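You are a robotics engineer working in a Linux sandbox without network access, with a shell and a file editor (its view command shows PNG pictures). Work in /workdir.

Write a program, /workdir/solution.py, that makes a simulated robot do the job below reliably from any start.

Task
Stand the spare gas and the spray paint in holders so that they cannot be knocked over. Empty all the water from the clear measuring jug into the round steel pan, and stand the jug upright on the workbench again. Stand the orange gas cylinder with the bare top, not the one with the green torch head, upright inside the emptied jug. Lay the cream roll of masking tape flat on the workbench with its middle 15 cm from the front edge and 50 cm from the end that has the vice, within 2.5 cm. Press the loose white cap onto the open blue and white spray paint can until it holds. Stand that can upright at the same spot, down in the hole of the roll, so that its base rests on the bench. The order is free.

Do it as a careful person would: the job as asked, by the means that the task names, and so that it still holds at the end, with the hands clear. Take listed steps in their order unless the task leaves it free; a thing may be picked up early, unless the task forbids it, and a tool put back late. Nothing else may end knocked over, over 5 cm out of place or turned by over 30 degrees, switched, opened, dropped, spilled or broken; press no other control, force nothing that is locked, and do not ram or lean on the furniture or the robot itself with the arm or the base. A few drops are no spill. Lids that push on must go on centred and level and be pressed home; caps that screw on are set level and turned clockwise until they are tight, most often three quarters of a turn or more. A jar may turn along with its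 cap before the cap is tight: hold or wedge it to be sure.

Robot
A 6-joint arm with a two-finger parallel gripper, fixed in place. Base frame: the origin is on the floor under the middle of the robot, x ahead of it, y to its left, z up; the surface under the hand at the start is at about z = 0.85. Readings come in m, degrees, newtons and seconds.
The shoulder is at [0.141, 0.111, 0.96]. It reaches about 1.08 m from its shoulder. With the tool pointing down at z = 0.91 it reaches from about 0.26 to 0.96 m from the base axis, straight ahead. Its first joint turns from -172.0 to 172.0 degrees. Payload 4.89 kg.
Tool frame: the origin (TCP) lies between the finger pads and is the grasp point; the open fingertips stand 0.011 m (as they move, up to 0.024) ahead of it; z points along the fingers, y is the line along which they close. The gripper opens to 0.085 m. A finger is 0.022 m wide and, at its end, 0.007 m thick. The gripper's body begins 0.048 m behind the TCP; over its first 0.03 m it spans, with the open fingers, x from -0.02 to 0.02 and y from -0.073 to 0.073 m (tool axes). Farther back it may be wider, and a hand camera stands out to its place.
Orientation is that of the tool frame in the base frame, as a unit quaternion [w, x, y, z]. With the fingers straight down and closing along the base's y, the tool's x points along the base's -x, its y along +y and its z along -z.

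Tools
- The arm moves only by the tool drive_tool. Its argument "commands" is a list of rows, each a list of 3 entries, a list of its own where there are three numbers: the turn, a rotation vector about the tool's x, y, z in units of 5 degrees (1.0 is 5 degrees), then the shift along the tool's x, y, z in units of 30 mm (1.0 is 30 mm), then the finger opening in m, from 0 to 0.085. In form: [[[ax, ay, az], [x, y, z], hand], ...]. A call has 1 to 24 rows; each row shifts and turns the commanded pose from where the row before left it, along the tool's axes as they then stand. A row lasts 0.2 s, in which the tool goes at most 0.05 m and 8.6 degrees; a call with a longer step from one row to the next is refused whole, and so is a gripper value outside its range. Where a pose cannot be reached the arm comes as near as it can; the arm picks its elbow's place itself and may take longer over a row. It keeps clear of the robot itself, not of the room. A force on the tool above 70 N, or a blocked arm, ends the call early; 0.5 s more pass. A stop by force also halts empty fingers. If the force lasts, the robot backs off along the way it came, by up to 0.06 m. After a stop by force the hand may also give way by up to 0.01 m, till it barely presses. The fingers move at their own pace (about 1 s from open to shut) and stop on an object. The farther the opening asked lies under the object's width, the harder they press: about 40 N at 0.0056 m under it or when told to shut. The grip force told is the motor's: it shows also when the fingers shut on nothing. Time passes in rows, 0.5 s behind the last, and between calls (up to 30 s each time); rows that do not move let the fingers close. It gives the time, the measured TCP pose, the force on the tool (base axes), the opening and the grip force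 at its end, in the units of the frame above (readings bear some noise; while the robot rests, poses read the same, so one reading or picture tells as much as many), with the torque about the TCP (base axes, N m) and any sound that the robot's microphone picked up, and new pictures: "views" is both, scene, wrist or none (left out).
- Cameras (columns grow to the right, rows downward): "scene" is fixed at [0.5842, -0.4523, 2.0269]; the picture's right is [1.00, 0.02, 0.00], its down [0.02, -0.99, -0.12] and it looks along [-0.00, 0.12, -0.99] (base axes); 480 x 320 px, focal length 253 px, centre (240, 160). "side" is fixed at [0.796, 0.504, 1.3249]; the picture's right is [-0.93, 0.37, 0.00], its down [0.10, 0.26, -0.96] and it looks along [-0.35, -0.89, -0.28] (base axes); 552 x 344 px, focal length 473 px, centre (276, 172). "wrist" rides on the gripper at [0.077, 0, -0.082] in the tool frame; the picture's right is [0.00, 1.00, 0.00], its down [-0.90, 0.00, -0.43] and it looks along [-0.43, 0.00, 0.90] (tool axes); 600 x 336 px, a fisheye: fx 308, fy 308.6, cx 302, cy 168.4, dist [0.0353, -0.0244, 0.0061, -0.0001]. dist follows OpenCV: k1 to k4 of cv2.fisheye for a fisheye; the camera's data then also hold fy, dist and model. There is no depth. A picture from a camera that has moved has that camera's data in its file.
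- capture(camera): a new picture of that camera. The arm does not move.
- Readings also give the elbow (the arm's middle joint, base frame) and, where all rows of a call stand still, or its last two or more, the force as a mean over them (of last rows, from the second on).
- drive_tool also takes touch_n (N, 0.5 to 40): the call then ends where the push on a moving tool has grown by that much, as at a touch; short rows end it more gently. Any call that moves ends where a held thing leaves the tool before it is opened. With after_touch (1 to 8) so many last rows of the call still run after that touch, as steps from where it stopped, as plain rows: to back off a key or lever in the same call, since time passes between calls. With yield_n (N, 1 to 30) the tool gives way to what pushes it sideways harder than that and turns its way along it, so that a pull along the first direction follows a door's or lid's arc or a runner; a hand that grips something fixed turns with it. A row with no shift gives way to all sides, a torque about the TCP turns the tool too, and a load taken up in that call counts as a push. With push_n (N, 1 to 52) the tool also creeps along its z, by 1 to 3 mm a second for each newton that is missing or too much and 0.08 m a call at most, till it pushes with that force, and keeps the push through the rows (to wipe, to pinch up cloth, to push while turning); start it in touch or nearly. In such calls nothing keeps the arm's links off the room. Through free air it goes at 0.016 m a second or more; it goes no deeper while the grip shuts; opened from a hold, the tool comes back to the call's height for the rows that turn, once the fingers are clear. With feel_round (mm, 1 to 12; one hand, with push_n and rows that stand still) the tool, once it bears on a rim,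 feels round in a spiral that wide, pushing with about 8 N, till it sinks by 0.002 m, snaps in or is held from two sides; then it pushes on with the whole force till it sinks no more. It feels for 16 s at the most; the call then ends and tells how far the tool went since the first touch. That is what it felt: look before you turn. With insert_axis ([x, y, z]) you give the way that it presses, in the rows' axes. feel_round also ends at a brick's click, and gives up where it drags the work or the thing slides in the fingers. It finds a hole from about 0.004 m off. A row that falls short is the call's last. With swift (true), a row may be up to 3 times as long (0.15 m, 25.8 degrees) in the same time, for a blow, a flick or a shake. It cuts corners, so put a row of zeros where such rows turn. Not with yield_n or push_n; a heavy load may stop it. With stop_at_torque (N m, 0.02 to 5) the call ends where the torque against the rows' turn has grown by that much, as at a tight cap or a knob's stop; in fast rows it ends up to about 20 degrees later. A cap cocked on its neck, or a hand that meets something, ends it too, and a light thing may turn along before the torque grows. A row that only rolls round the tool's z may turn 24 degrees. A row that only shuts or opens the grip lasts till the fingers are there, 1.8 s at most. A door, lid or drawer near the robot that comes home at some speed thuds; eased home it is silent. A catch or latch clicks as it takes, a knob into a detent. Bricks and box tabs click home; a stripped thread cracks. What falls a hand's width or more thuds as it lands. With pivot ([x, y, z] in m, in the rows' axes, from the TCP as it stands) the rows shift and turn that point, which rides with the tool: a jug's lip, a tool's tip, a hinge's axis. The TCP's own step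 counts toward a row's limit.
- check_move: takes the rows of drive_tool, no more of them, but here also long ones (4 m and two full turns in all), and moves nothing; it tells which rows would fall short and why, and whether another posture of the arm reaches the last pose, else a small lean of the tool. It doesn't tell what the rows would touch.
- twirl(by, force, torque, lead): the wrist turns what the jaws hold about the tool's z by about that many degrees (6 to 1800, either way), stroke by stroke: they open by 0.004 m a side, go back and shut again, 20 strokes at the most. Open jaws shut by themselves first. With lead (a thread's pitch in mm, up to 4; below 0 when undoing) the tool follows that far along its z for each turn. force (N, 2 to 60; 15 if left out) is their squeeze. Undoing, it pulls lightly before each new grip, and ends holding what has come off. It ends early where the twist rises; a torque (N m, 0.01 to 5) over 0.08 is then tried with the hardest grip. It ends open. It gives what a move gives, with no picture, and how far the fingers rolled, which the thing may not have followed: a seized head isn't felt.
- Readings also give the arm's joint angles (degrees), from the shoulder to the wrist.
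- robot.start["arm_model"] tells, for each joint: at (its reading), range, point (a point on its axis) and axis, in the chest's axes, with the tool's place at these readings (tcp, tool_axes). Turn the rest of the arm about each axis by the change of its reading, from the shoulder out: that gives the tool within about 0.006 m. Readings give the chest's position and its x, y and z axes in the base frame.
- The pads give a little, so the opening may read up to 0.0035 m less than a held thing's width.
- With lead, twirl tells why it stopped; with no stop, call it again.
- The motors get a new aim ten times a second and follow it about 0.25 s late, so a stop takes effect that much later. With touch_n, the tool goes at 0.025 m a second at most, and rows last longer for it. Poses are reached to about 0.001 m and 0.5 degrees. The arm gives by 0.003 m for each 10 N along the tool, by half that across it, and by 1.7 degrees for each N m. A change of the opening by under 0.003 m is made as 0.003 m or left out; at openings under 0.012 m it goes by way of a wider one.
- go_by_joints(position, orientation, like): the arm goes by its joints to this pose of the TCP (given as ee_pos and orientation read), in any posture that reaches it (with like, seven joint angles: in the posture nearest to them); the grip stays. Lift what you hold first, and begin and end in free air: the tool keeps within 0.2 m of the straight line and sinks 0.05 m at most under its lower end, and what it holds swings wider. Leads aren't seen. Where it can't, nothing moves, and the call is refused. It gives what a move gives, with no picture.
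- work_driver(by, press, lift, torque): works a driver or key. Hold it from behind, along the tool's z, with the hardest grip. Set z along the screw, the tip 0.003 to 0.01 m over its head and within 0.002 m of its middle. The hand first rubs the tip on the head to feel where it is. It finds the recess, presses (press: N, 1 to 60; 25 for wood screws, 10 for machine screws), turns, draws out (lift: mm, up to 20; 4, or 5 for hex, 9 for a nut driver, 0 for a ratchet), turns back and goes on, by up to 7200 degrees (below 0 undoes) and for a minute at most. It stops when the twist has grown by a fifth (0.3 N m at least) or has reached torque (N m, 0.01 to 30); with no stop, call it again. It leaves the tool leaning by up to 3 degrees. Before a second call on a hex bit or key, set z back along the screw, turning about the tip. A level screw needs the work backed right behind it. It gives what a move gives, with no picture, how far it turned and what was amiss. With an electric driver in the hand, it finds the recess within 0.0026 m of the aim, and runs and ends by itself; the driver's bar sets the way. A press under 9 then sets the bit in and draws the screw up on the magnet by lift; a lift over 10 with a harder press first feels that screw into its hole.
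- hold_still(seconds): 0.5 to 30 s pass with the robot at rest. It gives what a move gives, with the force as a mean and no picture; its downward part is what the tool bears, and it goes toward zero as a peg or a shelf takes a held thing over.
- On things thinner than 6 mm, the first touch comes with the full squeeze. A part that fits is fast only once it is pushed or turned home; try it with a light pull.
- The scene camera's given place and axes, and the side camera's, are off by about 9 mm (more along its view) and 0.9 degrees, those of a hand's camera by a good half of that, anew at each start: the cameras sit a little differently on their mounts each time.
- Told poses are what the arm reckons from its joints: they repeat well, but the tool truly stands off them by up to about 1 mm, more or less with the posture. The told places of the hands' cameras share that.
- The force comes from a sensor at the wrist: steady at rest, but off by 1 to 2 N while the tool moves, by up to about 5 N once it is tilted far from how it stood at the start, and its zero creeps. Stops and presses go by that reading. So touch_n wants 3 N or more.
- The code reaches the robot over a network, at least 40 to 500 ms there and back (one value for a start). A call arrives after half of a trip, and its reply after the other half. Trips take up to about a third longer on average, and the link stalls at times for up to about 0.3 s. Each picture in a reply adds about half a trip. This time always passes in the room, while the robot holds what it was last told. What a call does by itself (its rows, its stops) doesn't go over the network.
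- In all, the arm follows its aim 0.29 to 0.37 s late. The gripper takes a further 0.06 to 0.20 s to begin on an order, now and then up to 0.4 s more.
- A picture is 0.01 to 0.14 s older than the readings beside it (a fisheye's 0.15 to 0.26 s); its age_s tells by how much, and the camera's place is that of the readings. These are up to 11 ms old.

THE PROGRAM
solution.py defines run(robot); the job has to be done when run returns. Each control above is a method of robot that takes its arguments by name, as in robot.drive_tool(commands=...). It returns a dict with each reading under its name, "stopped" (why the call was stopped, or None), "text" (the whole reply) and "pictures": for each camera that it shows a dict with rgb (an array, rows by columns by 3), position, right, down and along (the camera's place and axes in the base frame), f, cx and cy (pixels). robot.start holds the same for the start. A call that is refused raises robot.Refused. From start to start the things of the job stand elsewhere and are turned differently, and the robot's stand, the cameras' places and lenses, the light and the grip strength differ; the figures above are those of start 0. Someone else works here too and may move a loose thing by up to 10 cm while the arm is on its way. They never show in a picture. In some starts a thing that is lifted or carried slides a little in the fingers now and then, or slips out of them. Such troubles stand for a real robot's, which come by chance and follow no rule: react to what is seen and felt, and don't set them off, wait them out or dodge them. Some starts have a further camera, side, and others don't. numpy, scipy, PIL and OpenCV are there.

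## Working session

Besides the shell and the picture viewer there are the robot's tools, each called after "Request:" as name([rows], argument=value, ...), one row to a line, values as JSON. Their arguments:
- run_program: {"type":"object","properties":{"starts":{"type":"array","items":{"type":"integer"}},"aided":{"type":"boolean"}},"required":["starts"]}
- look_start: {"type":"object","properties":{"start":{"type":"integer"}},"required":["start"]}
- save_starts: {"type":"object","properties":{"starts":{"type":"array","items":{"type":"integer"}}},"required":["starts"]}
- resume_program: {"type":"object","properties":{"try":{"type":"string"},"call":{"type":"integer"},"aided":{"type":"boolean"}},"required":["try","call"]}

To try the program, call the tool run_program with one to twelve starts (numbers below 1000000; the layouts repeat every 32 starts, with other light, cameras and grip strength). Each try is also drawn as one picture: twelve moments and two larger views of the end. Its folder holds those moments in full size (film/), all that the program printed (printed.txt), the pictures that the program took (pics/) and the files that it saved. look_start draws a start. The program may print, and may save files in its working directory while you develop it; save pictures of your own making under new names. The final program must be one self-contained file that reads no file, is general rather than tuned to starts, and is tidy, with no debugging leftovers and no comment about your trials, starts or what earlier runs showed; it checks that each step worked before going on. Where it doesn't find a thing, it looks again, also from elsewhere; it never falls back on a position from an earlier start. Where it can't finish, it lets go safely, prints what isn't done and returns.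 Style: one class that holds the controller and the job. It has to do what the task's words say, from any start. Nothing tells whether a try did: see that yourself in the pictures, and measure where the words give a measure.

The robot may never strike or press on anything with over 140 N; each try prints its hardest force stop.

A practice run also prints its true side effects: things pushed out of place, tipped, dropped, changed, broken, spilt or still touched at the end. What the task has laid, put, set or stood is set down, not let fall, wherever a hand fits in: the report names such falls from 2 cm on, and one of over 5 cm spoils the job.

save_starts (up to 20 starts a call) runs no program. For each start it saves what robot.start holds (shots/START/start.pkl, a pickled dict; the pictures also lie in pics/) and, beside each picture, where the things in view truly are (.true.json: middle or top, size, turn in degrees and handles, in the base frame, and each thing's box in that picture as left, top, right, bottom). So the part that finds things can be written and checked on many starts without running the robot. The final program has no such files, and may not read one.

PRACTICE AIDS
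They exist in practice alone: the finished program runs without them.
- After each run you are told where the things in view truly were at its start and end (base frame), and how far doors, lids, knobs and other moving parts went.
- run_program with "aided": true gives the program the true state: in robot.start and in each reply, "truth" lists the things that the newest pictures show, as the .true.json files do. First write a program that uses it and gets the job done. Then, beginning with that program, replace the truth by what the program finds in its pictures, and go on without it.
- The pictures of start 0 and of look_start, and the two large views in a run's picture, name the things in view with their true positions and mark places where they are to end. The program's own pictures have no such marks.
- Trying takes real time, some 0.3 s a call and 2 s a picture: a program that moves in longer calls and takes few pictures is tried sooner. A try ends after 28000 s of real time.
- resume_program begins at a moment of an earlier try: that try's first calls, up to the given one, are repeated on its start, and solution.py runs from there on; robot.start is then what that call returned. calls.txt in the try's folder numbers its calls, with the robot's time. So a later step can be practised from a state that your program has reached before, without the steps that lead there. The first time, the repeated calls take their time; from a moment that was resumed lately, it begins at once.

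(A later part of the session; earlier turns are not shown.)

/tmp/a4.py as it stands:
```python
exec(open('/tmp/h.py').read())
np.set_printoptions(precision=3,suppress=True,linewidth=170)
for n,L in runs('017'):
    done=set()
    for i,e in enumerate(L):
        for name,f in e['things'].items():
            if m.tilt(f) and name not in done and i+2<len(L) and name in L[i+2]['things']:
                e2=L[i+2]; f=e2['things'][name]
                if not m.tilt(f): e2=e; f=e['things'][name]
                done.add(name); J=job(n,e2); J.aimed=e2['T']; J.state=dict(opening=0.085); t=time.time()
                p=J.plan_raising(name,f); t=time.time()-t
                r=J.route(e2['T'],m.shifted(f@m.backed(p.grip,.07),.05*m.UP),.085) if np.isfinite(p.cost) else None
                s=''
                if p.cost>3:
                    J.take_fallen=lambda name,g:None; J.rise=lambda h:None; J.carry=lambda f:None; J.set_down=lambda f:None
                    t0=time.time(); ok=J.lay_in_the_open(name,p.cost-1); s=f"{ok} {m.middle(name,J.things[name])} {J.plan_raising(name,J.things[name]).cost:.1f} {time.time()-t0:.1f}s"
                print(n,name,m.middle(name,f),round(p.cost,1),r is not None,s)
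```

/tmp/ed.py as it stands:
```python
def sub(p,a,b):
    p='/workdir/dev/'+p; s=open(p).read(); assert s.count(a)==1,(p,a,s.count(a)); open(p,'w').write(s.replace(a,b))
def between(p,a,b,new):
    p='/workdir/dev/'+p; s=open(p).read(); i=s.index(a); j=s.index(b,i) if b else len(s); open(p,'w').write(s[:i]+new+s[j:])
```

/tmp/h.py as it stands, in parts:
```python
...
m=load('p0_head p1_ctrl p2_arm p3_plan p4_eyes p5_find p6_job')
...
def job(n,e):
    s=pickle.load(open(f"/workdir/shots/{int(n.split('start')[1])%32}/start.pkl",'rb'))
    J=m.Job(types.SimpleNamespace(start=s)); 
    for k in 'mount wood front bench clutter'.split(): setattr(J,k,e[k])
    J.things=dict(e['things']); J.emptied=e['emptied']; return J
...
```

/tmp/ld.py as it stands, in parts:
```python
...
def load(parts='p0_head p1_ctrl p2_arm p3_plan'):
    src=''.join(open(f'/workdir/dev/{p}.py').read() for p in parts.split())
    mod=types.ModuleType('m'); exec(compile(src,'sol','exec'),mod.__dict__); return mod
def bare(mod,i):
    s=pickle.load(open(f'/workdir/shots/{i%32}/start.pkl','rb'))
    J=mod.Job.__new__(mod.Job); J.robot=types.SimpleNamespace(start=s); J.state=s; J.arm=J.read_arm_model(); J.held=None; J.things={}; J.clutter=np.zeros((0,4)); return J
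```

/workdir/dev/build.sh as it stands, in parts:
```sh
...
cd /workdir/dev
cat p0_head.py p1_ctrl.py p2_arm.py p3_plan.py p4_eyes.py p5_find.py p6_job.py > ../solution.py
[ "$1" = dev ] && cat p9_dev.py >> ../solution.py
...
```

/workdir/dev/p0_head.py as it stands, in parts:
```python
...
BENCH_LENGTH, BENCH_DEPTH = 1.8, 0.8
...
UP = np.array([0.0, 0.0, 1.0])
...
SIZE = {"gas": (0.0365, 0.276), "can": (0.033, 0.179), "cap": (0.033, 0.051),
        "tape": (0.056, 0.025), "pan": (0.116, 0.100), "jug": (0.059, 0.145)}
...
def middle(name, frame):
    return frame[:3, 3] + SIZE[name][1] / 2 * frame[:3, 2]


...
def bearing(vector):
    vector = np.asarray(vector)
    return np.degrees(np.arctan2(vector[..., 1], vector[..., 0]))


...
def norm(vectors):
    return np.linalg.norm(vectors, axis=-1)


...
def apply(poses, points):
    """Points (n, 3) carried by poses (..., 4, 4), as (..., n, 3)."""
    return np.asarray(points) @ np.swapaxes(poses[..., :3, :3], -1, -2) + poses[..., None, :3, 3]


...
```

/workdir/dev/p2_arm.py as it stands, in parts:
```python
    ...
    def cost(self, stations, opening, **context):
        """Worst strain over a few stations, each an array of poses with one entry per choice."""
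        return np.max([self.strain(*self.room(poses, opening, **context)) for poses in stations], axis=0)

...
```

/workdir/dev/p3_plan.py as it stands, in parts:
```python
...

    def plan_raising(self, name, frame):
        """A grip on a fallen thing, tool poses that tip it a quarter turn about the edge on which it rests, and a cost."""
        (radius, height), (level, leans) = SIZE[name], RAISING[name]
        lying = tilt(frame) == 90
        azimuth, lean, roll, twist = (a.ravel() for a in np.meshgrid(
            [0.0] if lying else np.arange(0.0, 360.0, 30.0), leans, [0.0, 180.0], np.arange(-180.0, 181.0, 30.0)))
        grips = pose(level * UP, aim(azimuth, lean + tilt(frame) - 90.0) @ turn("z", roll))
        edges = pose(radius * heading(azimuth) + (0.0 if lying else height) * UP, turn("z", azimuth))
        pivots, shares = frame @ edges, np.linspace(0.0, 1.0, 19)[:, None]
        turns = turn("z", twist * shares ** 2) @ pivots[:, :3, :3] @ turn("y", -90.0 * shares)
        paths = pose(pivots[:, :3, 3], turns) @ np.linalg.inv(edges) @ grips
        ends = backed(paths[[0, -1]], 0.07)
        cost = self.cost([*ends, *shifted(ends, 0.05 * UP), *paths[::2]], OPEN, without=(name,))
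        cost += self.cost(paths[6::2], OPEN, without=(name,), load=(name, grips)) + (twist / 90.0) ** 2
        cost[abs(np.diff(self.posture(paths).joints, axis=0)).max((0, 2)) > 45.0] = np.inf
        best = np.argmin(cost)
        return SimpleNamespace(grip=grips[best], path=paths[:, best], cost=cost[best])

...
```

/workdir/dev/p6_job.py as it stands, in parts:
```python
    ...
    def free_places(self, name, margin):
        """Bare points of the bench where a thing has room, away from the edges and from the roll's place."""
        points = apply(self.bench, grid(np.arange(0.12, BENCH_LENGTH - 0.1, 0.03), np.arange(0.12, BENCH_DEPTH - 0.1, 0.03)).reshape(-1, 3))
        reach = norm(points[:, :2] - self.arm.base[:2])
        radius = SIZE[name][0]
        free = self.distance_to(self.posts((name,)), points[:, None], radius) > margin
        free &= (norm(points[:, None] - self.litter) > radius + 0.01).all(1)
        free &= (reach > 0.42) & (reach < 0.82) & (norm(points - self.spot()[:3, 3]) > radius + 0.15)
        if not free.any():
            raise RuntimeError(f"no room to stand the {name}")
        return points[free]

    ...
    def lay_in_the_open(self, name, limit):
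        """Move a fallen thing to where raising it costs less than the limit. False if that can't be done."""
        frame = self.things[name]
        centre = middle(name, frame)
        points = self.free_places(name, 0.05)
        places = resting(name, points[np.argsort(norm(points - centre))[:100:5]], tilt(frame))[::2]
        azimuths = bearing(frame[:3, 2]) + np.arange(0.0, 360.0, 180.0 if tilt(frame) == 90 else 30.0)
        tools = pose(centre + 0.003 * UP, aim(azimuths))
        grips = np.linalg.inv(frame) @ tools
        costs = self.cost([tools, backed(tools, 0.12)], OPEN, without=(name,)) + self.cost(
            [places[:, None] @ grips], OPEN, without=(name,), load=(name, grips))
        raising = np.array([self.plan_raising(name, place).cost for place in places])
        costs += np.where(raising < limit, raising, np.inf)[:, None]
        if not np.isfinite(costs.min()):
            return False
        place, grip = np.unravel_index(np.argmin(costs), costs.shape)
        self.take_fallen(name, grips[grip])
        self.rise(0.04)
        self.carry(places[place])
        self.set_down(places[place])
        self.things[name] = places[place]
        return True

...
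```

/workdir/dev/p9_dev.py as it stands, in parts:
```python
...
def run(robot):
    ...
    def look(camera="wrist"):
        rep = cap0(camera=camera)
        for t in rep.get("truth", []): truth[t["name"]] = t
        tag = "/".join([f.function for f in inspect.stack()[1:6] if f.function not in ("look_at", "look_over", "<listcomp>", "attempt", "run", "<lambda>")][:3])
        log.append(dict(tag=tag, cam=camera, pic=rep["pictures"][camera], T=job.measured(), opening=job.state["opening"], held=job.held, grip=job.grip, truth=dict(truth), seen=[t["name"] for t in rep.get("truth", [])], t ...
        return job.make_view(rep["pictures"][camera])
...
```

Request:
run_program(starts=[98,99,102,103,107,109,113,116], aided=true)

```text
start 98: the program ran to its end; ended at 1847 s after 522 calls; force stops 0; side effects: spray paint tipped; gas cylinder on the floor; spray paint on the floor; spray paint was dropped, not set down; spray can was let fall 89 cm into its place; picture: runs/019_start98/film.png
truly, at the start (base frame, m): measuring jug middle [0.736, -0.347, 0.922], turned -132.0 degrees; quench pan middle [0.668, -0.798, 0.9], turned 1.0 degrees; workbench top top [0.849, -0.424, 0.85], turned -135.0 degrees; gas cylinder middle [0.657, -0.179, 0.988], turned 147.0 degrees; masking tape middle [0.34, -0.869, 0.862], turned -44.0 degrees; spray can middle [0.414, -0.363, 0.939], turned -1.0 degrees; vice jaw middle [0.063, -0.657, 0.92], slid to 0.0 (shut 0.0, open 0.08); vice screw bar middle [0.01, -0.604, 0.896], turned to 0.0 degrees (shut 0.0, open 200.0); lid middle [0.247, -0.559, 0.876], turned -135.0 degrees
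truly, at the end (base frame, m): measuring jug middle [0.658, -0.338, 0.922], turned -160.0 degrees; quench pan middle [0.668, -0.798, 0.9], turned 1.0 degrees; workbench top top [0.849, -0.424, 0.85], turned -135.0 degrees; gas cylinder middle [0.615, -0.104, 0.036], turned 178.0 degrees; masking tape middle [0.388, -0.532, 0.862], turned 75.0 degrees; spray can middle [0.403, 0.146, 0.033], turned 45.0 degrees; lid middle [0.247, -0.56, 0.876], turned -136.0 degrees
truly, parts that move: vice jaw slides from 0 (shut) to 80 (open) mm: 0 at the start, 0 to 0 on the way, 0 at the end; vice screw bar turns from 0 (shut) to 200 (open) degrees: 0 at the start, 0 to 0 on the way, 0 at the end

start 99: the program ran to its end; ended at 1020 s after 336 calls; force stops 0; side effects: none; picture: runs/019_start99/film.png
truly, at the start (base frame, m): measuring jug middle [0.624, -0.264, 0.922], turned -56.0 degrees; quench pan middle [0.69, -0.802, 0.9], turned -166.0 degrees; workbench top top [0.884, -0.389, 0.85], turned -135.0 degrees; gas cylinder middle [0.803, -0.1, 0.988], turned -73.0 degrees; masking tape middle [0.291, -0.67, 0.862], turned -37.0 degrees; spray can middle [0.474, -0.321, 0.939], turned -32.0 degrees; lid middle [0.283, -0.523, 0.876], turned -135.0 degrees
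truly, at the end (base frame, m): measuring jug middle [0.633, -0.242, 0.922], turned 61.0 degrees; quench pan middle [0.69, -0.802, 0.9], turned -166.0 degrees; workbench top top [0.884, -0.389, 0.85], turned -135.0 degrees; gas cylinder middle [0.627, -0.257, 0.992], turned -58.0 degrees; masking tape middle [0.426, -0.494, 0.862], turned -22.0 degrees; spray can middle [0.427, -0.492, 0.939], turned -63.0 degrees; lid middle [0.427, -0.492, 1.023], turned -39.0 degrees
truly, parts that move: vice jaw slides from 0 (shut) to 80 (open) mm: 0 at the start, 0 to 0 on the way, 0 at the end; vice screw bar turns from 0 (shut) to 200 (open) degrees: 0 at the start, 0 to 0 on the way, 0 at the end

start 102: the program ran to its end; ended at 907 s after 314 calls; force stops 0; side effects: spray paint tipped; spray paint on the floor; picture: runs/019_start102/film.png
truly, at the start (base frame, m): measuring jug middle [0.58, -0.247, 0.922], turned 159.0 degrees; quench pan middle [0.651, -0.671, 0.9], turned 134.0 degrees; workbench top top [0.849, -0.353, 0.85], turned -135.0 degrees; gas cylinder middle [0.746, -0.03, 0.988], turned 96.0 degrees; masking tape middle [0.268, -0.736, 0.862], turned 49.0 degrees; spray can middle [0.529, -0.512, 0.939], turned 2.0 degrees
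truly, at the end (base frame, m): measuring jug middle [0.574, -0.265, 0.922], turned -159.0 degrees; quench pan middle [0.651, -0.671, 0.9], turned 134.0 degrees; workbench top top [0.849, -0.353, 0.85], turned -135.0 degrees; gas cylinder middle [0.586, -0.26, 0.992], turned 98.0 degrees; masking tape middle [0.39, -0.459, 0.862], turned 64.0 degrees; spray can middle [0.437, 0.278, 0.033], turned 43.0 degrees
truly, parts that move: vice jaw slides from 0 (shut) to 80 (open) mm: 0 at the start, 0 to 0 on the way, 0 at the end; vice screw bar turns from 0 (shut) to 200 (open) degrees: 0 at the start, 0 to 0 on the way, 0 at the end

start 103: the program ran to its end; ended at 1005 s after 333 calls; force stops 0; side effects: none; picture: runs/019_start103/film.png
truly, at the start (base frame, m): measuring jug middle [0.486, -0.162, 0.922], turned -152.0 degrees; quench pan middle [0.596, -0.602, 0.9], turned -61.0 degrees; workbench top top [0.813, -0.318, 0.85], turned -135.0 degrees; gas cylinder middle [0.791, -0.092, 0.988], turned 25.0 degrees; masking tape middle [0.343, -0.698, 0.862], turned -68.0 degrees; spray can middle [0.582, -0.285, 0.939], turned 133.0 degrees
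truly, at the end (base frame, m): measuring jug middle [0.626, -0.099, 0.922], turned -139.0 degrees; quench pan middle [0.596, -0.602, 0.9], turned -61.0 degrees; workbench top top [0.813, -0.318, 0.85], turned -135.0 degrees; gas cylinder middle [0.636, -0.087, 0.992], turned 93.0 degrees; masking tape middle [0.357, -0.424, 0.862], turned -53.0 degrees; spray can middle [0.356, -0.422, 0.939], turned 21.0 degrees
truly, parts that move: vice jaw slides from 0 (shut) to 80 (open) mm: 0 at the start, 0 to 0 on the way, 0 at the end; vice screw bar turns from 0 (shut) to 200 (open) degrees: 0 at the start, 0 to 0 on the way, 0 at the end

start 107: the program ran to its end; ended at 836 s after 279 calls; force stops 0; side effects: none; picture: runs/019_start107/film.png
truly, at the start (base frame, m): measuring jug middle [0.653, -0.21, 0.922], turned -116.0 degrees; quench pan middle [0.563, -0.721, 0.9], turned -147.0 degrees; workbench top top [0.849, -0.353, 0.85], turned -135.0 degrees; gas cylinder middle [0.697, -0.009, 0.988], turned 24.0 degrees; masking tape middle [0.271, -0.684, 0.862], turned 148.0 degrees; spray can middle [0.49, -0.363, 0.939], turned 128.0 degrees
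truly, at the end (base frame, m): measuring jug middle [0.64, -0.207, 0.922], turned -140.0 degrees; quench pan middle [0.563, -0.721, 0.9], turned -147.0 degrees; workbench top top [0.849, -0.353, 0.85], turned -135.0 degrees; gas cylinder middle [0.651, -0.199, 0.992], turned 9.0 degrees; masking tape middle [0.388, -0.456, 0.862], turned -123.0 degrees; spray can middle [0.388, -0.454, 0.939], turned 123.0 degrees; lid middle [0.388, -0.454, 1.023], turned -114.0 degrees
truly, parts that move: vice jaw slides from 0 (shut) to 80 (open) mm: 0 at the start, 0 to 0 on the way, 0 at the end; vice screw bar turns from 0 (shut) to 200 (open) degrees: 0 at the start, 0 to 0 on the way, 0 at the end

start 109: the program ran to its end; ended at 816 s after 292 calls; force stops 0; side effects: none; picture: runs/019_start109/film.png
truly, at the start (base frame, m): measuring jug middle [0.577, -0.235, 0.922], turned 180.0 degrees; quench pan middle [0.738, -0.72, 0.9], turned 154.0 degrees; workbench top top [0.884, -0.389, 0.85], turned -135.0 degrees; gas cylinder middle [0.734, -0.11, 0.988], turned 96.0 degrees; masking tape middle [0.433, -0.835, 0.862], turned 50.0 degrees; spray can middle [0.469, -0.364, 0.939], turned 103.0 degrees
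truly, at the end (base frame, m): measuring jug middle [0.612, -0.262, 0.922], turned 59.0 degrees; quench pan middle [0.738, -0.72, 0.9], turned 154.0 degrees; workbench top top [0.884, -0.389, 0.85], turned -135.0 degrees; gas cylinder middle [0.605, -0.276, 0.992], turned 67.0 degrees; masking tape middle [0.424, -0.494, 0.862], turned 170.0 degrees; spray can middle [0.423, -0.493, 0.939], turned 122.0 degrees; lid middle [0.423, -0.493, 1.023], turned -30.0 degrees
truly, parts that move: vice jaw slides from 0 (shut) to 80 (open) mm: 0 at the start, 0 to 0 on the way, 0 at the end; vice screw bar turns from 0 (shut) to 200 (open) degrees: 0 at the start, 0 to 0 on the way, 0 at the end

start 113: the program ran to its end; ended at 726 s after 265 calls; force stops 0; side effects: none; picture: runs/019_start113/film.png
truly, at the start (base frame, m): measuring jug middle [0.546, 0.237, 0.922], turned -82.0 degrees; quench pan middle [0.897, 0.019, 0.9], turned -78.0 degrees; gas cylinder middle [0.466, 0.435, 0.988], turned -93.0 degrees; masking tape middle [0.617, -0.225, 0.862], turned -83.0 degrees; spray can middle [0.358, 0.344, 0.939], turned 140.0 degrees
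truly, at the end (base frame, m): measuring jug middle [0.581, 0.271, 0.922], turned -40.0 degrees; quench pan middle [0.897, 0.019, 0.9], turned -78.0 degrees; workbench top top [0.7, 0.4, 0.85], turned -90.0 degrees; gas cylinder middle [0.568, 0.277, 0.992], turned -76.0 degrees; masking tape middle [0.45, 0.001, 0.862], turned -57.0 degrees; spray can middle [0.448, 0.004, 0.939], turned 146.0 degrees; brazed steel bracket middle [0.754, 0.37, 0.94], turned -90.0 degrees; lid middle [0.448, 0.004, 1.023], turned -73.0 degrees; welding magnet middle [0.766, 0.388, 0.925], turned -90.0 degrees; fire brick middle [0.748, 0.362, 0.882], turned -111.0 degrees
truly, parts that move: vice jaw slides from 0 (shut) to 80 (open) mm: 0 at the start, 0 to 0 on the way, 0 at the end; vice screw bar turns from 0 (shut) to 200 (open) degrees: 0 at the start, 0 to 0 on the way, 0 at the end

start 116: the program ran to its end; ended at 763 s after 257 calls; force stops 0; side effects: none; picture: runs/019_start116/film.png
truly, at the start (base frame, m): measuring jug middle [0.674, -0.205, 0.922], turned 8.0 degrees; quench pan middle [0.614, -0.699, 0.9], turned -94.0 degrees; workbench top top [0.778, -0.353, 0.85], turned -135.0 degrees; gas cylinder middle [0.433, -0.194, 0.988], turned 144.0 degrees; masking tape middle [0.269, -0.84, 0.862], turned 158.0 degrees; spray can middle [0.405, -0.345, 0.939], turned -136.0 degrees; lid middle [0.177, -0.488, 0.876], turned -135.0 degrees
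truly, at the end (base frame, m): measuring jug middle [0.7, -0.167, 0.922], turned 41.0 degrees; quench pan middle [0.614, -0.699, 0.9], turned -94.0 degrees; workbench top top [0.778, -0.353, 0.85], turned -135.0 degrees; gas cylinder middle [0.693, -0.176, 0.992], turned 107.0 degrees; masking tape middle [0.319, -0.459, 0.862], turned -127.0 degrees; spray can middle [0.321, -0.457, 0.939], turned -58.0 degrees; brazed steel bracket middle [0.795, -0.413, 0.94], turned -135.0 degrees; welding magnet middle [0.816, -0.409, 0.925], turned -135.0 degrees
truly, parts that move: vice jaw slides from 0 (shut) to 80 (open) mm: 0 at the start, 0 to 0 on the way, 0 at the end; vice screw bar turns from 0 (shut) to 200 (open) degrees: 0 at the start, 0 to 0 on the way, 0 at the end
```

```bash
cd /workdir; for s in 98 102; do echo == $s; grep -n "SLIP\|rig\|FALLEN\|Trouble\|thud\|feel" runs/019_start$s/out.txt | cut -c1-140 | head -24; done; for s in 99 103 107 109 113 116; do echo == $s; grep "SLIP\|rig\|Trouble\|thud\|done" runs/019_start$s/out.txt | grep -v "slipped out" | cut -c1-110; done
```

```text
== 98
11:      feel jug short 0.0180 [0.9, 0.2, -7.1]
16:      feel jug short 0.0127 [0.9, 3.3, -1.3]
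19:      feel gas short 0.0066 [1.1, 2.0, -2.9]
20:      SLIP(made) gas 292.9 [ 0.776 -0.073  0.886] 90 az-radial 56
21:Trouble: the gas slipped out of the fingers
22:   [20] 303.9 locate gas [0.6585, -0.1392, 0.8865] e1.17 c0.39 FALLEN90 err 2.8 TILT 90
23:   [22] 317.9 locate gas [0.656, -0.1403, 0.8865] e1.50 c0.79 FALLEN90 err 0.7 TILT 90
24:      rig: raising cost gas 6.0
25:      feel gas short 0.0121 [-0.1, 1.1, -7.3]
26:   [24] 376.6 locate gas [0.7286, 0.0426, 0.8865] e1.61 c0.73 FALLEN90 err 0.4 TILT 90
27:      feel gas short 0.0046 [0.2, 4.6, -2.4]
28:       420.0 ['heard: thud'] [0.7, 3.6, 1.6]
36:Trouble: can't find the gas standing on the bench
38:Trouble: can't find the gas standing on the bench
40:Trouble: can't find the gas standing on the bench
42:Trouble: can't find the gas standing on the bench
44:Trouble: can't find the gas standing on the bench
48:      feel tape short 0.0120 [0.0, -0.1, 0.3]
51:      feel can short 0.0081 [0.8, -0.7, -2.2]
52:      SLIP(made) can 784.3 [ 0.492 -0.44   0.883] 90 az-radial -2
53:Trouble: the can slipped out of the fingers
54:   [75] 789.7 locate can [0.4532, -0.3698, 0.883] e0.93 c0.77 FALLEN90 err 9.6 TILT 90
55:   [77] 801.5 locate can [0.451, -0.3657, 0.883] e1.21 c0.63 FALLEN90 err 5.0 TILT 90
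56:      rig: raising cost can 6.0
== 102
11:      feel jug short 0.0167 [0.1, 0.1, -6.1]
16:      feel jug short 0.0132 [0.4, 0.5, -2.7]
19:      feel gas short 0.0071 [0.0, -1.3, -3.2]
20:      SLIP(made) gas 267.5 [ 0.782 -0.168  0.886] 90 az-radial -77
21:Trouble: the gas slipped out of the fingers
22:   [20] 276.1 locate gas [0.7856, -0.0284, 0.8865] e1.13 c0.56 FALLEN90 err 0.7 TILT 90
23:   [22] 290.7 locate gas [0.7863, -0.0295, 0.8865] e1.32 c0.77 FALLEN90 err 0.6 TILT 90
24:      rig: raising cost gas 6.0
25:      feel gas short 0.0120 [-0.3, 0.0, -8.0]
26:   [24] 367.1 locate gas [0.733, -0.2953, 0.8865] e1.39 c0.79 FALLEN90 err 0.2 TILT 90
27:      feel gas short 0.0098 [-2.4, -0.5, -10.1]
28:Trouble: no free way for the arm
33:      feel gas short 0.0122 [-1.2, -0.7, -10.8]
38:      feel tape short 0.0119 [0.5, -0.2, 1.0]
41:      feel can short 0.0080 [-1.6, -0.4, -4.8]
42:      SLIP(made) can 571.6 [ 0.456 -0.605  0.883] 90 az-radial -59
43:Trouble: the can slipped out of the fingers
44:   [36] 579.7 locate can [0.495, -0.5385, 0.883] e0.98 c0.61 FALLEN90 err 12.9 TILT 90
45:   [38] 592.7 locate can [0.5001, -0.5307, 0.883] e1.14 c0.52 FALLEN90 err 3.6 TILT 90
46:      rig: raising cost can 6.0
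47:      feel can short 0.0117 [-0.1, 0.8, -1.6]
48:   [40] 675.6 locate can [0.7019, 0.0181, 0.883] e1.19 c0.53 FALLEN90 err 4.7 TILT 90
49:      feel can short 0.0133 [-1.3, -0.4, -6.4]
50:       712.9 ['heard: thud, thud'] [-0.7, -0.3, -3.9]
== 99
      SLIP(made) gas 286.3 [ 0.822 -0.206  0.886] 90 az-radial -75
      rig: raising cost gas 6.0
      SLIP(made) can 604.1 [ 0.537 -0.427  0.883] 90 az-radial -7
      rig: raising cost can 6.0
      SLIP(made) cap 815.4 [ 0.314 -0.574  0.883] 90 az-radial 19
      rig: raising cost cap 6.0
The job is done.
== 103
      SLIP(made) gas 287.0 [0.822 0.028 0.886] 90 az-radial 108
      rig: raising cost gas 0.4
      SLIP(made) can 532.6 [ 0.509 -0.313  0.883] 90 az-radial -137
      rig: raising cost can 6.0
      SLIP can 688.0 [ 0.694 -0.267  0.89 ] ['follow', 'move', 'take', 'take', 'take_for', 'stand_can']
      SLIP(made) cap 783.9 [ 0.242 -0.503  0.883] 90 az-radial 26
      rig: can't lay cap
      rig: raising cost cap 6.0
      SLIP cap 904.2 [ 0.59  -0.294  0.866] ['follow', 'raise_up', 'locate', '<lambda>', 'attempt', 'recover']
The job is done.
== 107
      SLIP(made) gas 233.6 [ 0.797 -0.109  0.886] 90 az-radial -49
      rig: raising cost gas 6.0
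      SLIP(made) can 544.4 [ 0.608 -0.378  0.883] 90 az-radial 52
      rig: raising cost can 1.3
      SLIP(made) cap 686.6 [ 0.277 -0.538  0.883] 90 az-radial 22
      rig: can't lay cap
      rig: raising cost cap 6.0
The job is done.
== 109
      SLIP(made) gas 269.7 [ 0.77  -0.248  0.886] 90 az-radial -70
      rig: raising cost gas 0.6
      SLIP(made) can 491.4 [ 0.53  -0.47   0.883] 90 az-radial -4
      rig: raising cost can 2.9
      SLIP(made) cap 623.2 [ 0.312 -0.574  0.883] 90 az-radial 19
      rig: raising cost cap inf
The job is done.
== 113
      SLIP(made) gas 227.3 [0.416 0.587 0.886] 90 az-radial 84
      rig: raising cost gas 6.0
      SLIP tape 447.9 [ 0.549 -0.094  0.89 ] ['follow', 'travel', 'carry', 'shift', 'lay_tape', 'attempt']
      SLIP can 520.6 [0.372 0.339 0.876] ['follow', 'lay', 'take', 'take_for', 'stand_can', 'attempt']
      rig: raising cost can 0.0
      rig: can't lay cap
The job is done.
== 116
      SLIP(made) gas 263.9 [ 0.539 -0.313  0.886] 90 az-radial -18
      rig: raising cost gas 6.0
      SLIP(made) can 563.9 [ 0.45  -0.389  0.883] 90 az-radial 35
      rig: raising cost can 0.7
      rig: can't lay cap
The job is done.
```

```bash
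cd /workdir; cat > /tmp/e5.py <<'E'
exec(open('/tmp/ed.py').read())
sub('p3_plan.py',"    def plan_raising(",'''    def bare(self, points, radius):
        """Whether there is bare bench for this radius round each of the points."""
        along, inward, _ = apply(np.linalg.inv(self.bench), points).T
        inside = np.minimum.reduce([along, inward, BENCH_LENGTH - along, BENCH_DEPTH - inward]) > radius + 0.015
        return inside & (norm(points[:, None, :2] - self.litter[:, :2]) > radius + 0.01).all(1)

    def plan_raising(''')
sub('p3_plan.py',"""        best = np.argmin(cost)
        return SimpleNamespace(grip""","""        cost[~self.bare(middle(name, paths[-1] @ np.linalg.inv(grips)), radius)] = np.inf
        best = np.argmin(cost)
        return SimpleNamespace(grip""")
sub('p0_head.py',"return frame[:3, 3] + SIZE[name][1] / 2 * frame[:3, 2]","return frame[..., :3, 3] + SIZE[name][1] / 2 * frame[..., :3, 2]")
sub('p6_job.py',"""        free &= (norm(points[:, None] - self.litter) > radius + 0.01).all(1)
""","")
sub('p6_job.py',"radius) > margin\n","radius) > margin\n        free &= self.bare(points, radius)\n")
sub('p6_job.py',"""        azimuths = bearing(frame[:3, 2])""","""        places = places[self.bare(apply(places, [SIZE[name][1] * UP])[:, 0], SIZE[name][0])]
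        azimuths = bearing(frame[:3, 2])""")
E
python3 /tmp/e5.py; sed -i 's/J.things=dict(e\[.things.\]);/J.things=dict(e["things"]); J.litter=e.get("litter",J.litter);/' /tmp/h.py; sed -i 's/clutter=job.clutter))/clutter=job.clutter, litter=job.litter))/' dev/p9_dev.py; python3 /tmp/a4.py | cut -c10-; python3 - <<'E'
exec(open('/tmp/h.py').read())
for n,i,name in (('019_start98',25,'gas'),('019_start102',41,'can')):
    L=pickle.load(open(f'/workdir/runs/{n}/log.pkl','rb')); e=L[i]; J=job(n,e); f=L[i-1]['things'][name]; print(m.apply(np.linalg.inv(J.bench),[f[:3,3]]), J.plan_raising(name,f).cost)
E
```

```text
100 can [ 0.506 -0.32   0.883] 0.4 True 
102 gas [ 0.774 -0.187  0.886] 0.5 True 
102 can [ 0.45  -0.615  0.883] 4.1 True True [ 0.314 -0.749  0.883] 0.8 17.8s
102 cap [ 0.273 -0.543  0.883] inf False False [ 0.273 -0.543  0.883] inf 13.0s
103 gas [0.807 0.014 0.886] 0.4 True 
103 can [ 0.538 -0.328  0.883] 1.2 True 
105 gas [ 0.85  -0.079  0.886] 0.3 True 
105 can [ 0.611 -0.51   0.883] 4.6 True True [ 0.389 -0.743  0.883] 0.9 12.0s
105 cap [ 0.309 -0.577  0.883] 4.5 True True [ 0.452 -0.68   0.883] 2.3 8.8s
107 can [ 0.567 -0.443  0.883] 1.5 True 
107 cap [ 0.27  -0.54   0.883] 5.4 True True [ 0.291 -0.726  0.883] 2.2 10.6s
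96 gas [ 0.759 -0.178  0.886] 3.0 True 
96 can [ 0.483 -0.402  0.883] 2.1 True 
96 cap [ 0.24  -0.506  0.883] 4.3 True True [ 0.298 -0.694  0.883] 2.0 12.1s
98 gas [ 0.757 -0.076  0.886] 1.4 True 
98 can [ 0.499 -0.443  0.883] 2.4 True 
99 can [ 0.561 -0.404  0.883] 3.0 True True [ 0.455 -0.678  0.883] 0.3 15.6s
99 cap [ 0.322 -0.568  0.883] 4.8 True True [ 0.476 -0.699  0.883] 1.3 11.3s
[[ 1.146 -0.013  0.036]] inf
[[1.057 0.033 0.033]] inf
```

```bash
cd /workdir; which black flake8 pyflakes ruff pylint autopep8; python3 -c "import pyflakes" ; cd dev; awk 'length>120{print FILENAME":"FNR": "$0}' p0_head.py p1_ctrl.py p2_arm.py p3_plan.py p4_eyes.py p5_find.py p6_job.py
```

```text
p0_head.py:61: MAY_TOUCH = {"gas": ("jug",), "jug": ("gas",), "can": ("tape",), "tape": ("can", "cap"), "cap": ("can", "tape"), "pan": ()}
p0_head.py:64: RAISING = {"gas": (0.21, (52.0, 62.0, 74.0)), "can": (0.13, (35.0, 45.0, 58.0, 72.0)), "cap": (0.026, (35.0, 45.0, 58.0))}
p2_arm.py:54:         balls = [(arm.base + share * (at.elbow - arm.base) + 0.138 * at.across, 0.068) for share in (0.4, 0.6, 0.8, 1.0)]
p2_arm.py:76:                 rows.append([[x, y, radius, BENCH_Z + 2 * radius] for x, y, _ in apply(place, np.linspace(0, height * UP, 7))])
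p2_arm.py:171:             if cost >= least or at.slack[1:].min() < min(0.0, at.slack[0] - 0.5) or abs(np.diff(at.joints, axis=0)).max() > 30.0:
p3_plan.py:11:             np.arange(0.0, 360.0, 15.0), {"gas": [62.0], "tape": [0.0, 15.0, 30.0], "can": [0.0, 15.0]}.get(name, [0.0]),
p3_plan.py:44:         """A grip on a fallen thing, tool poses that tip it a quarter turn about the edge on which it rests, and a cost."""
p3_plan.py:69:         swing, drift, draw = (a.ravel() for a in np.meshgrid(np.arange(-45.0, 46.0, 15.0), [-30.0, 0.0, 30.0], [0.0, 0.025, 0.045]))
p4_eyes.py:14:         red, green, blue = np.moveaxis(np.log(cv2.GaussianBlur(picture["rgb"].astype(np.float32), (0, 0), 0.7) + 6.0), -1, 0)
p4_eyes.py:29:         boxes = [((-0.013, 0.013), (side * (half - 0.003), side * (half + 0.016)), (tip - 0.04, tip)) for side in (-1, 1)]
p4_eyes.py:49:             new = SimpleNamespace(told=view.told, marks=marks, at=at, rays=(at - view.place[:3, 3]) @ view.place[:3, :3])
p4_eyes.py:51:                 same = [(best.queryIdx, best.trainIdx) for best, second in cv2.BFMatcher().knnMatch(new.marks, old.marks, k=2)
p4_eyes.py:52:                         if best.distance < 0.75 * second.distance and norm(at[best.queryIdx] - old.at[best.trainIdx]) < 0.03]
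p4_eyes.py:53:                 self.matches += [((new.told, old.told), (new.rays[a], old.rays[b])) for a, b in same[::1 + len(same) // 150]]
p4_eyes.py:92:         scores = np.array([np.convolve(self.mean_over(views, warmth, apply(pose(foot, turn("z", azimuth - 90.0)), lines)), kernel, "valid")
p4_eyes.py:95:         return pose(foot + distances[where + len(kernel) // 2] * heading(azimuths[which]), turn("z", azimuths[which] - 90.0))
p4_eyes.py:120:             inner, outer = (project(view, lines + side * outward[:, None, None] * self.front[:3, 0]) for side in (-0.003, 0.003))
p4_eyes.py:134:         points = apply(self.bench, grid(np.arange(0.015, BENCH_LENGTH, cell), np.arange(0.015 - overhang * cell, BENCH_DEPTH - 0.01, cell)))
p4_eyes.py:137:         bulky = cv2.morphologyEx(cv2.morphologyEx(other, cv2.MORPH_CLOSE, np.ones((3, 3))), cv2.MORPH_OPEN, np.ones((7, 7)))
p5_find.py:13:             wood = ramp(dull, 0.15, 0.1) * ramp(red, 0.25, 0.15) * ramp(abs(yellow - 0.25 * red), 0.08, 0.05) * ramp(abs(light), 0.7, 0.45)
p5_find.py:14:             view.colours = (np.dstack([grey, pale, orange, green, blue, wood, np.ones_like(wood)]) * view.seen[..., None]).astype(np.float32)
p5_find.py:59:             pixels = project(view, apply(frames, np.concatenate([points - wide * across, points, points + wide * across])))
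p5_find.py:122:         points = apply(self.front, grid(np.arange(-1.0, 1.0, 0.01), np.arange(0.03, BENCH_DEPTH - 0.02, 0.01)).reshape(-1, 3))
p6_job.py:12:         points = apply(self.bench, grid(np.arange(0.12, BENCH_LENGTH - 0.1, 0.03), np.arange(0.12, BENCH_DEPTH - 0.1, 0.03)).reshape(-1, 3))
p6_job.py:26:         room = (self.distance_to(self.posts(("jug",)), handles, 0.0) > 0.04) & (norm(handles[:, 0] - self.spot()[:3, 3]) > 0.17)
p6_job.py:317:         return [("empty the jug into the pan and stand it upright", self.emptied and "jug" in self.things, True, self.empty_jug),
p6_job.py:368:             due = [(words, step) for words, done, ready, step in self.parts() if not done and ready and tries[words] < TRIES]which: no black in (/usr/local/sbin:/usr/local/bin:/usr/sbin:/usr/bin:/sbin:/bin)
which: no flake8 in (/usr/local/sbin:/usr/local/bin:/usr/sbin:/usr/bin:/sbin:/bin)
which: no pyflakes in (/usr/local/sbin:/usr/local/bin:/usr/sbin:/usr/bin:/sbin:/bin)
which: no ruff in (/usr/local/sbin:/usr/local/bin:/usr/sbin:/usr/bin:/sbin:/bin)
which: no pylint in (/usr/local/sbin:/usr/local/bin:/usr/sbin:/usr/bin:/sbin:/bin)
which: no autopep8 in (/usr/local/sbin:/usr/local/bin:/usr/sbin:/usr/bin:/sbin:/bin)
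Traceback (most recent call last):
  File "<string>", line 1, in <module>
    import pyflakes
ModuleNotFoundError: No module named 'pyflakes'
```

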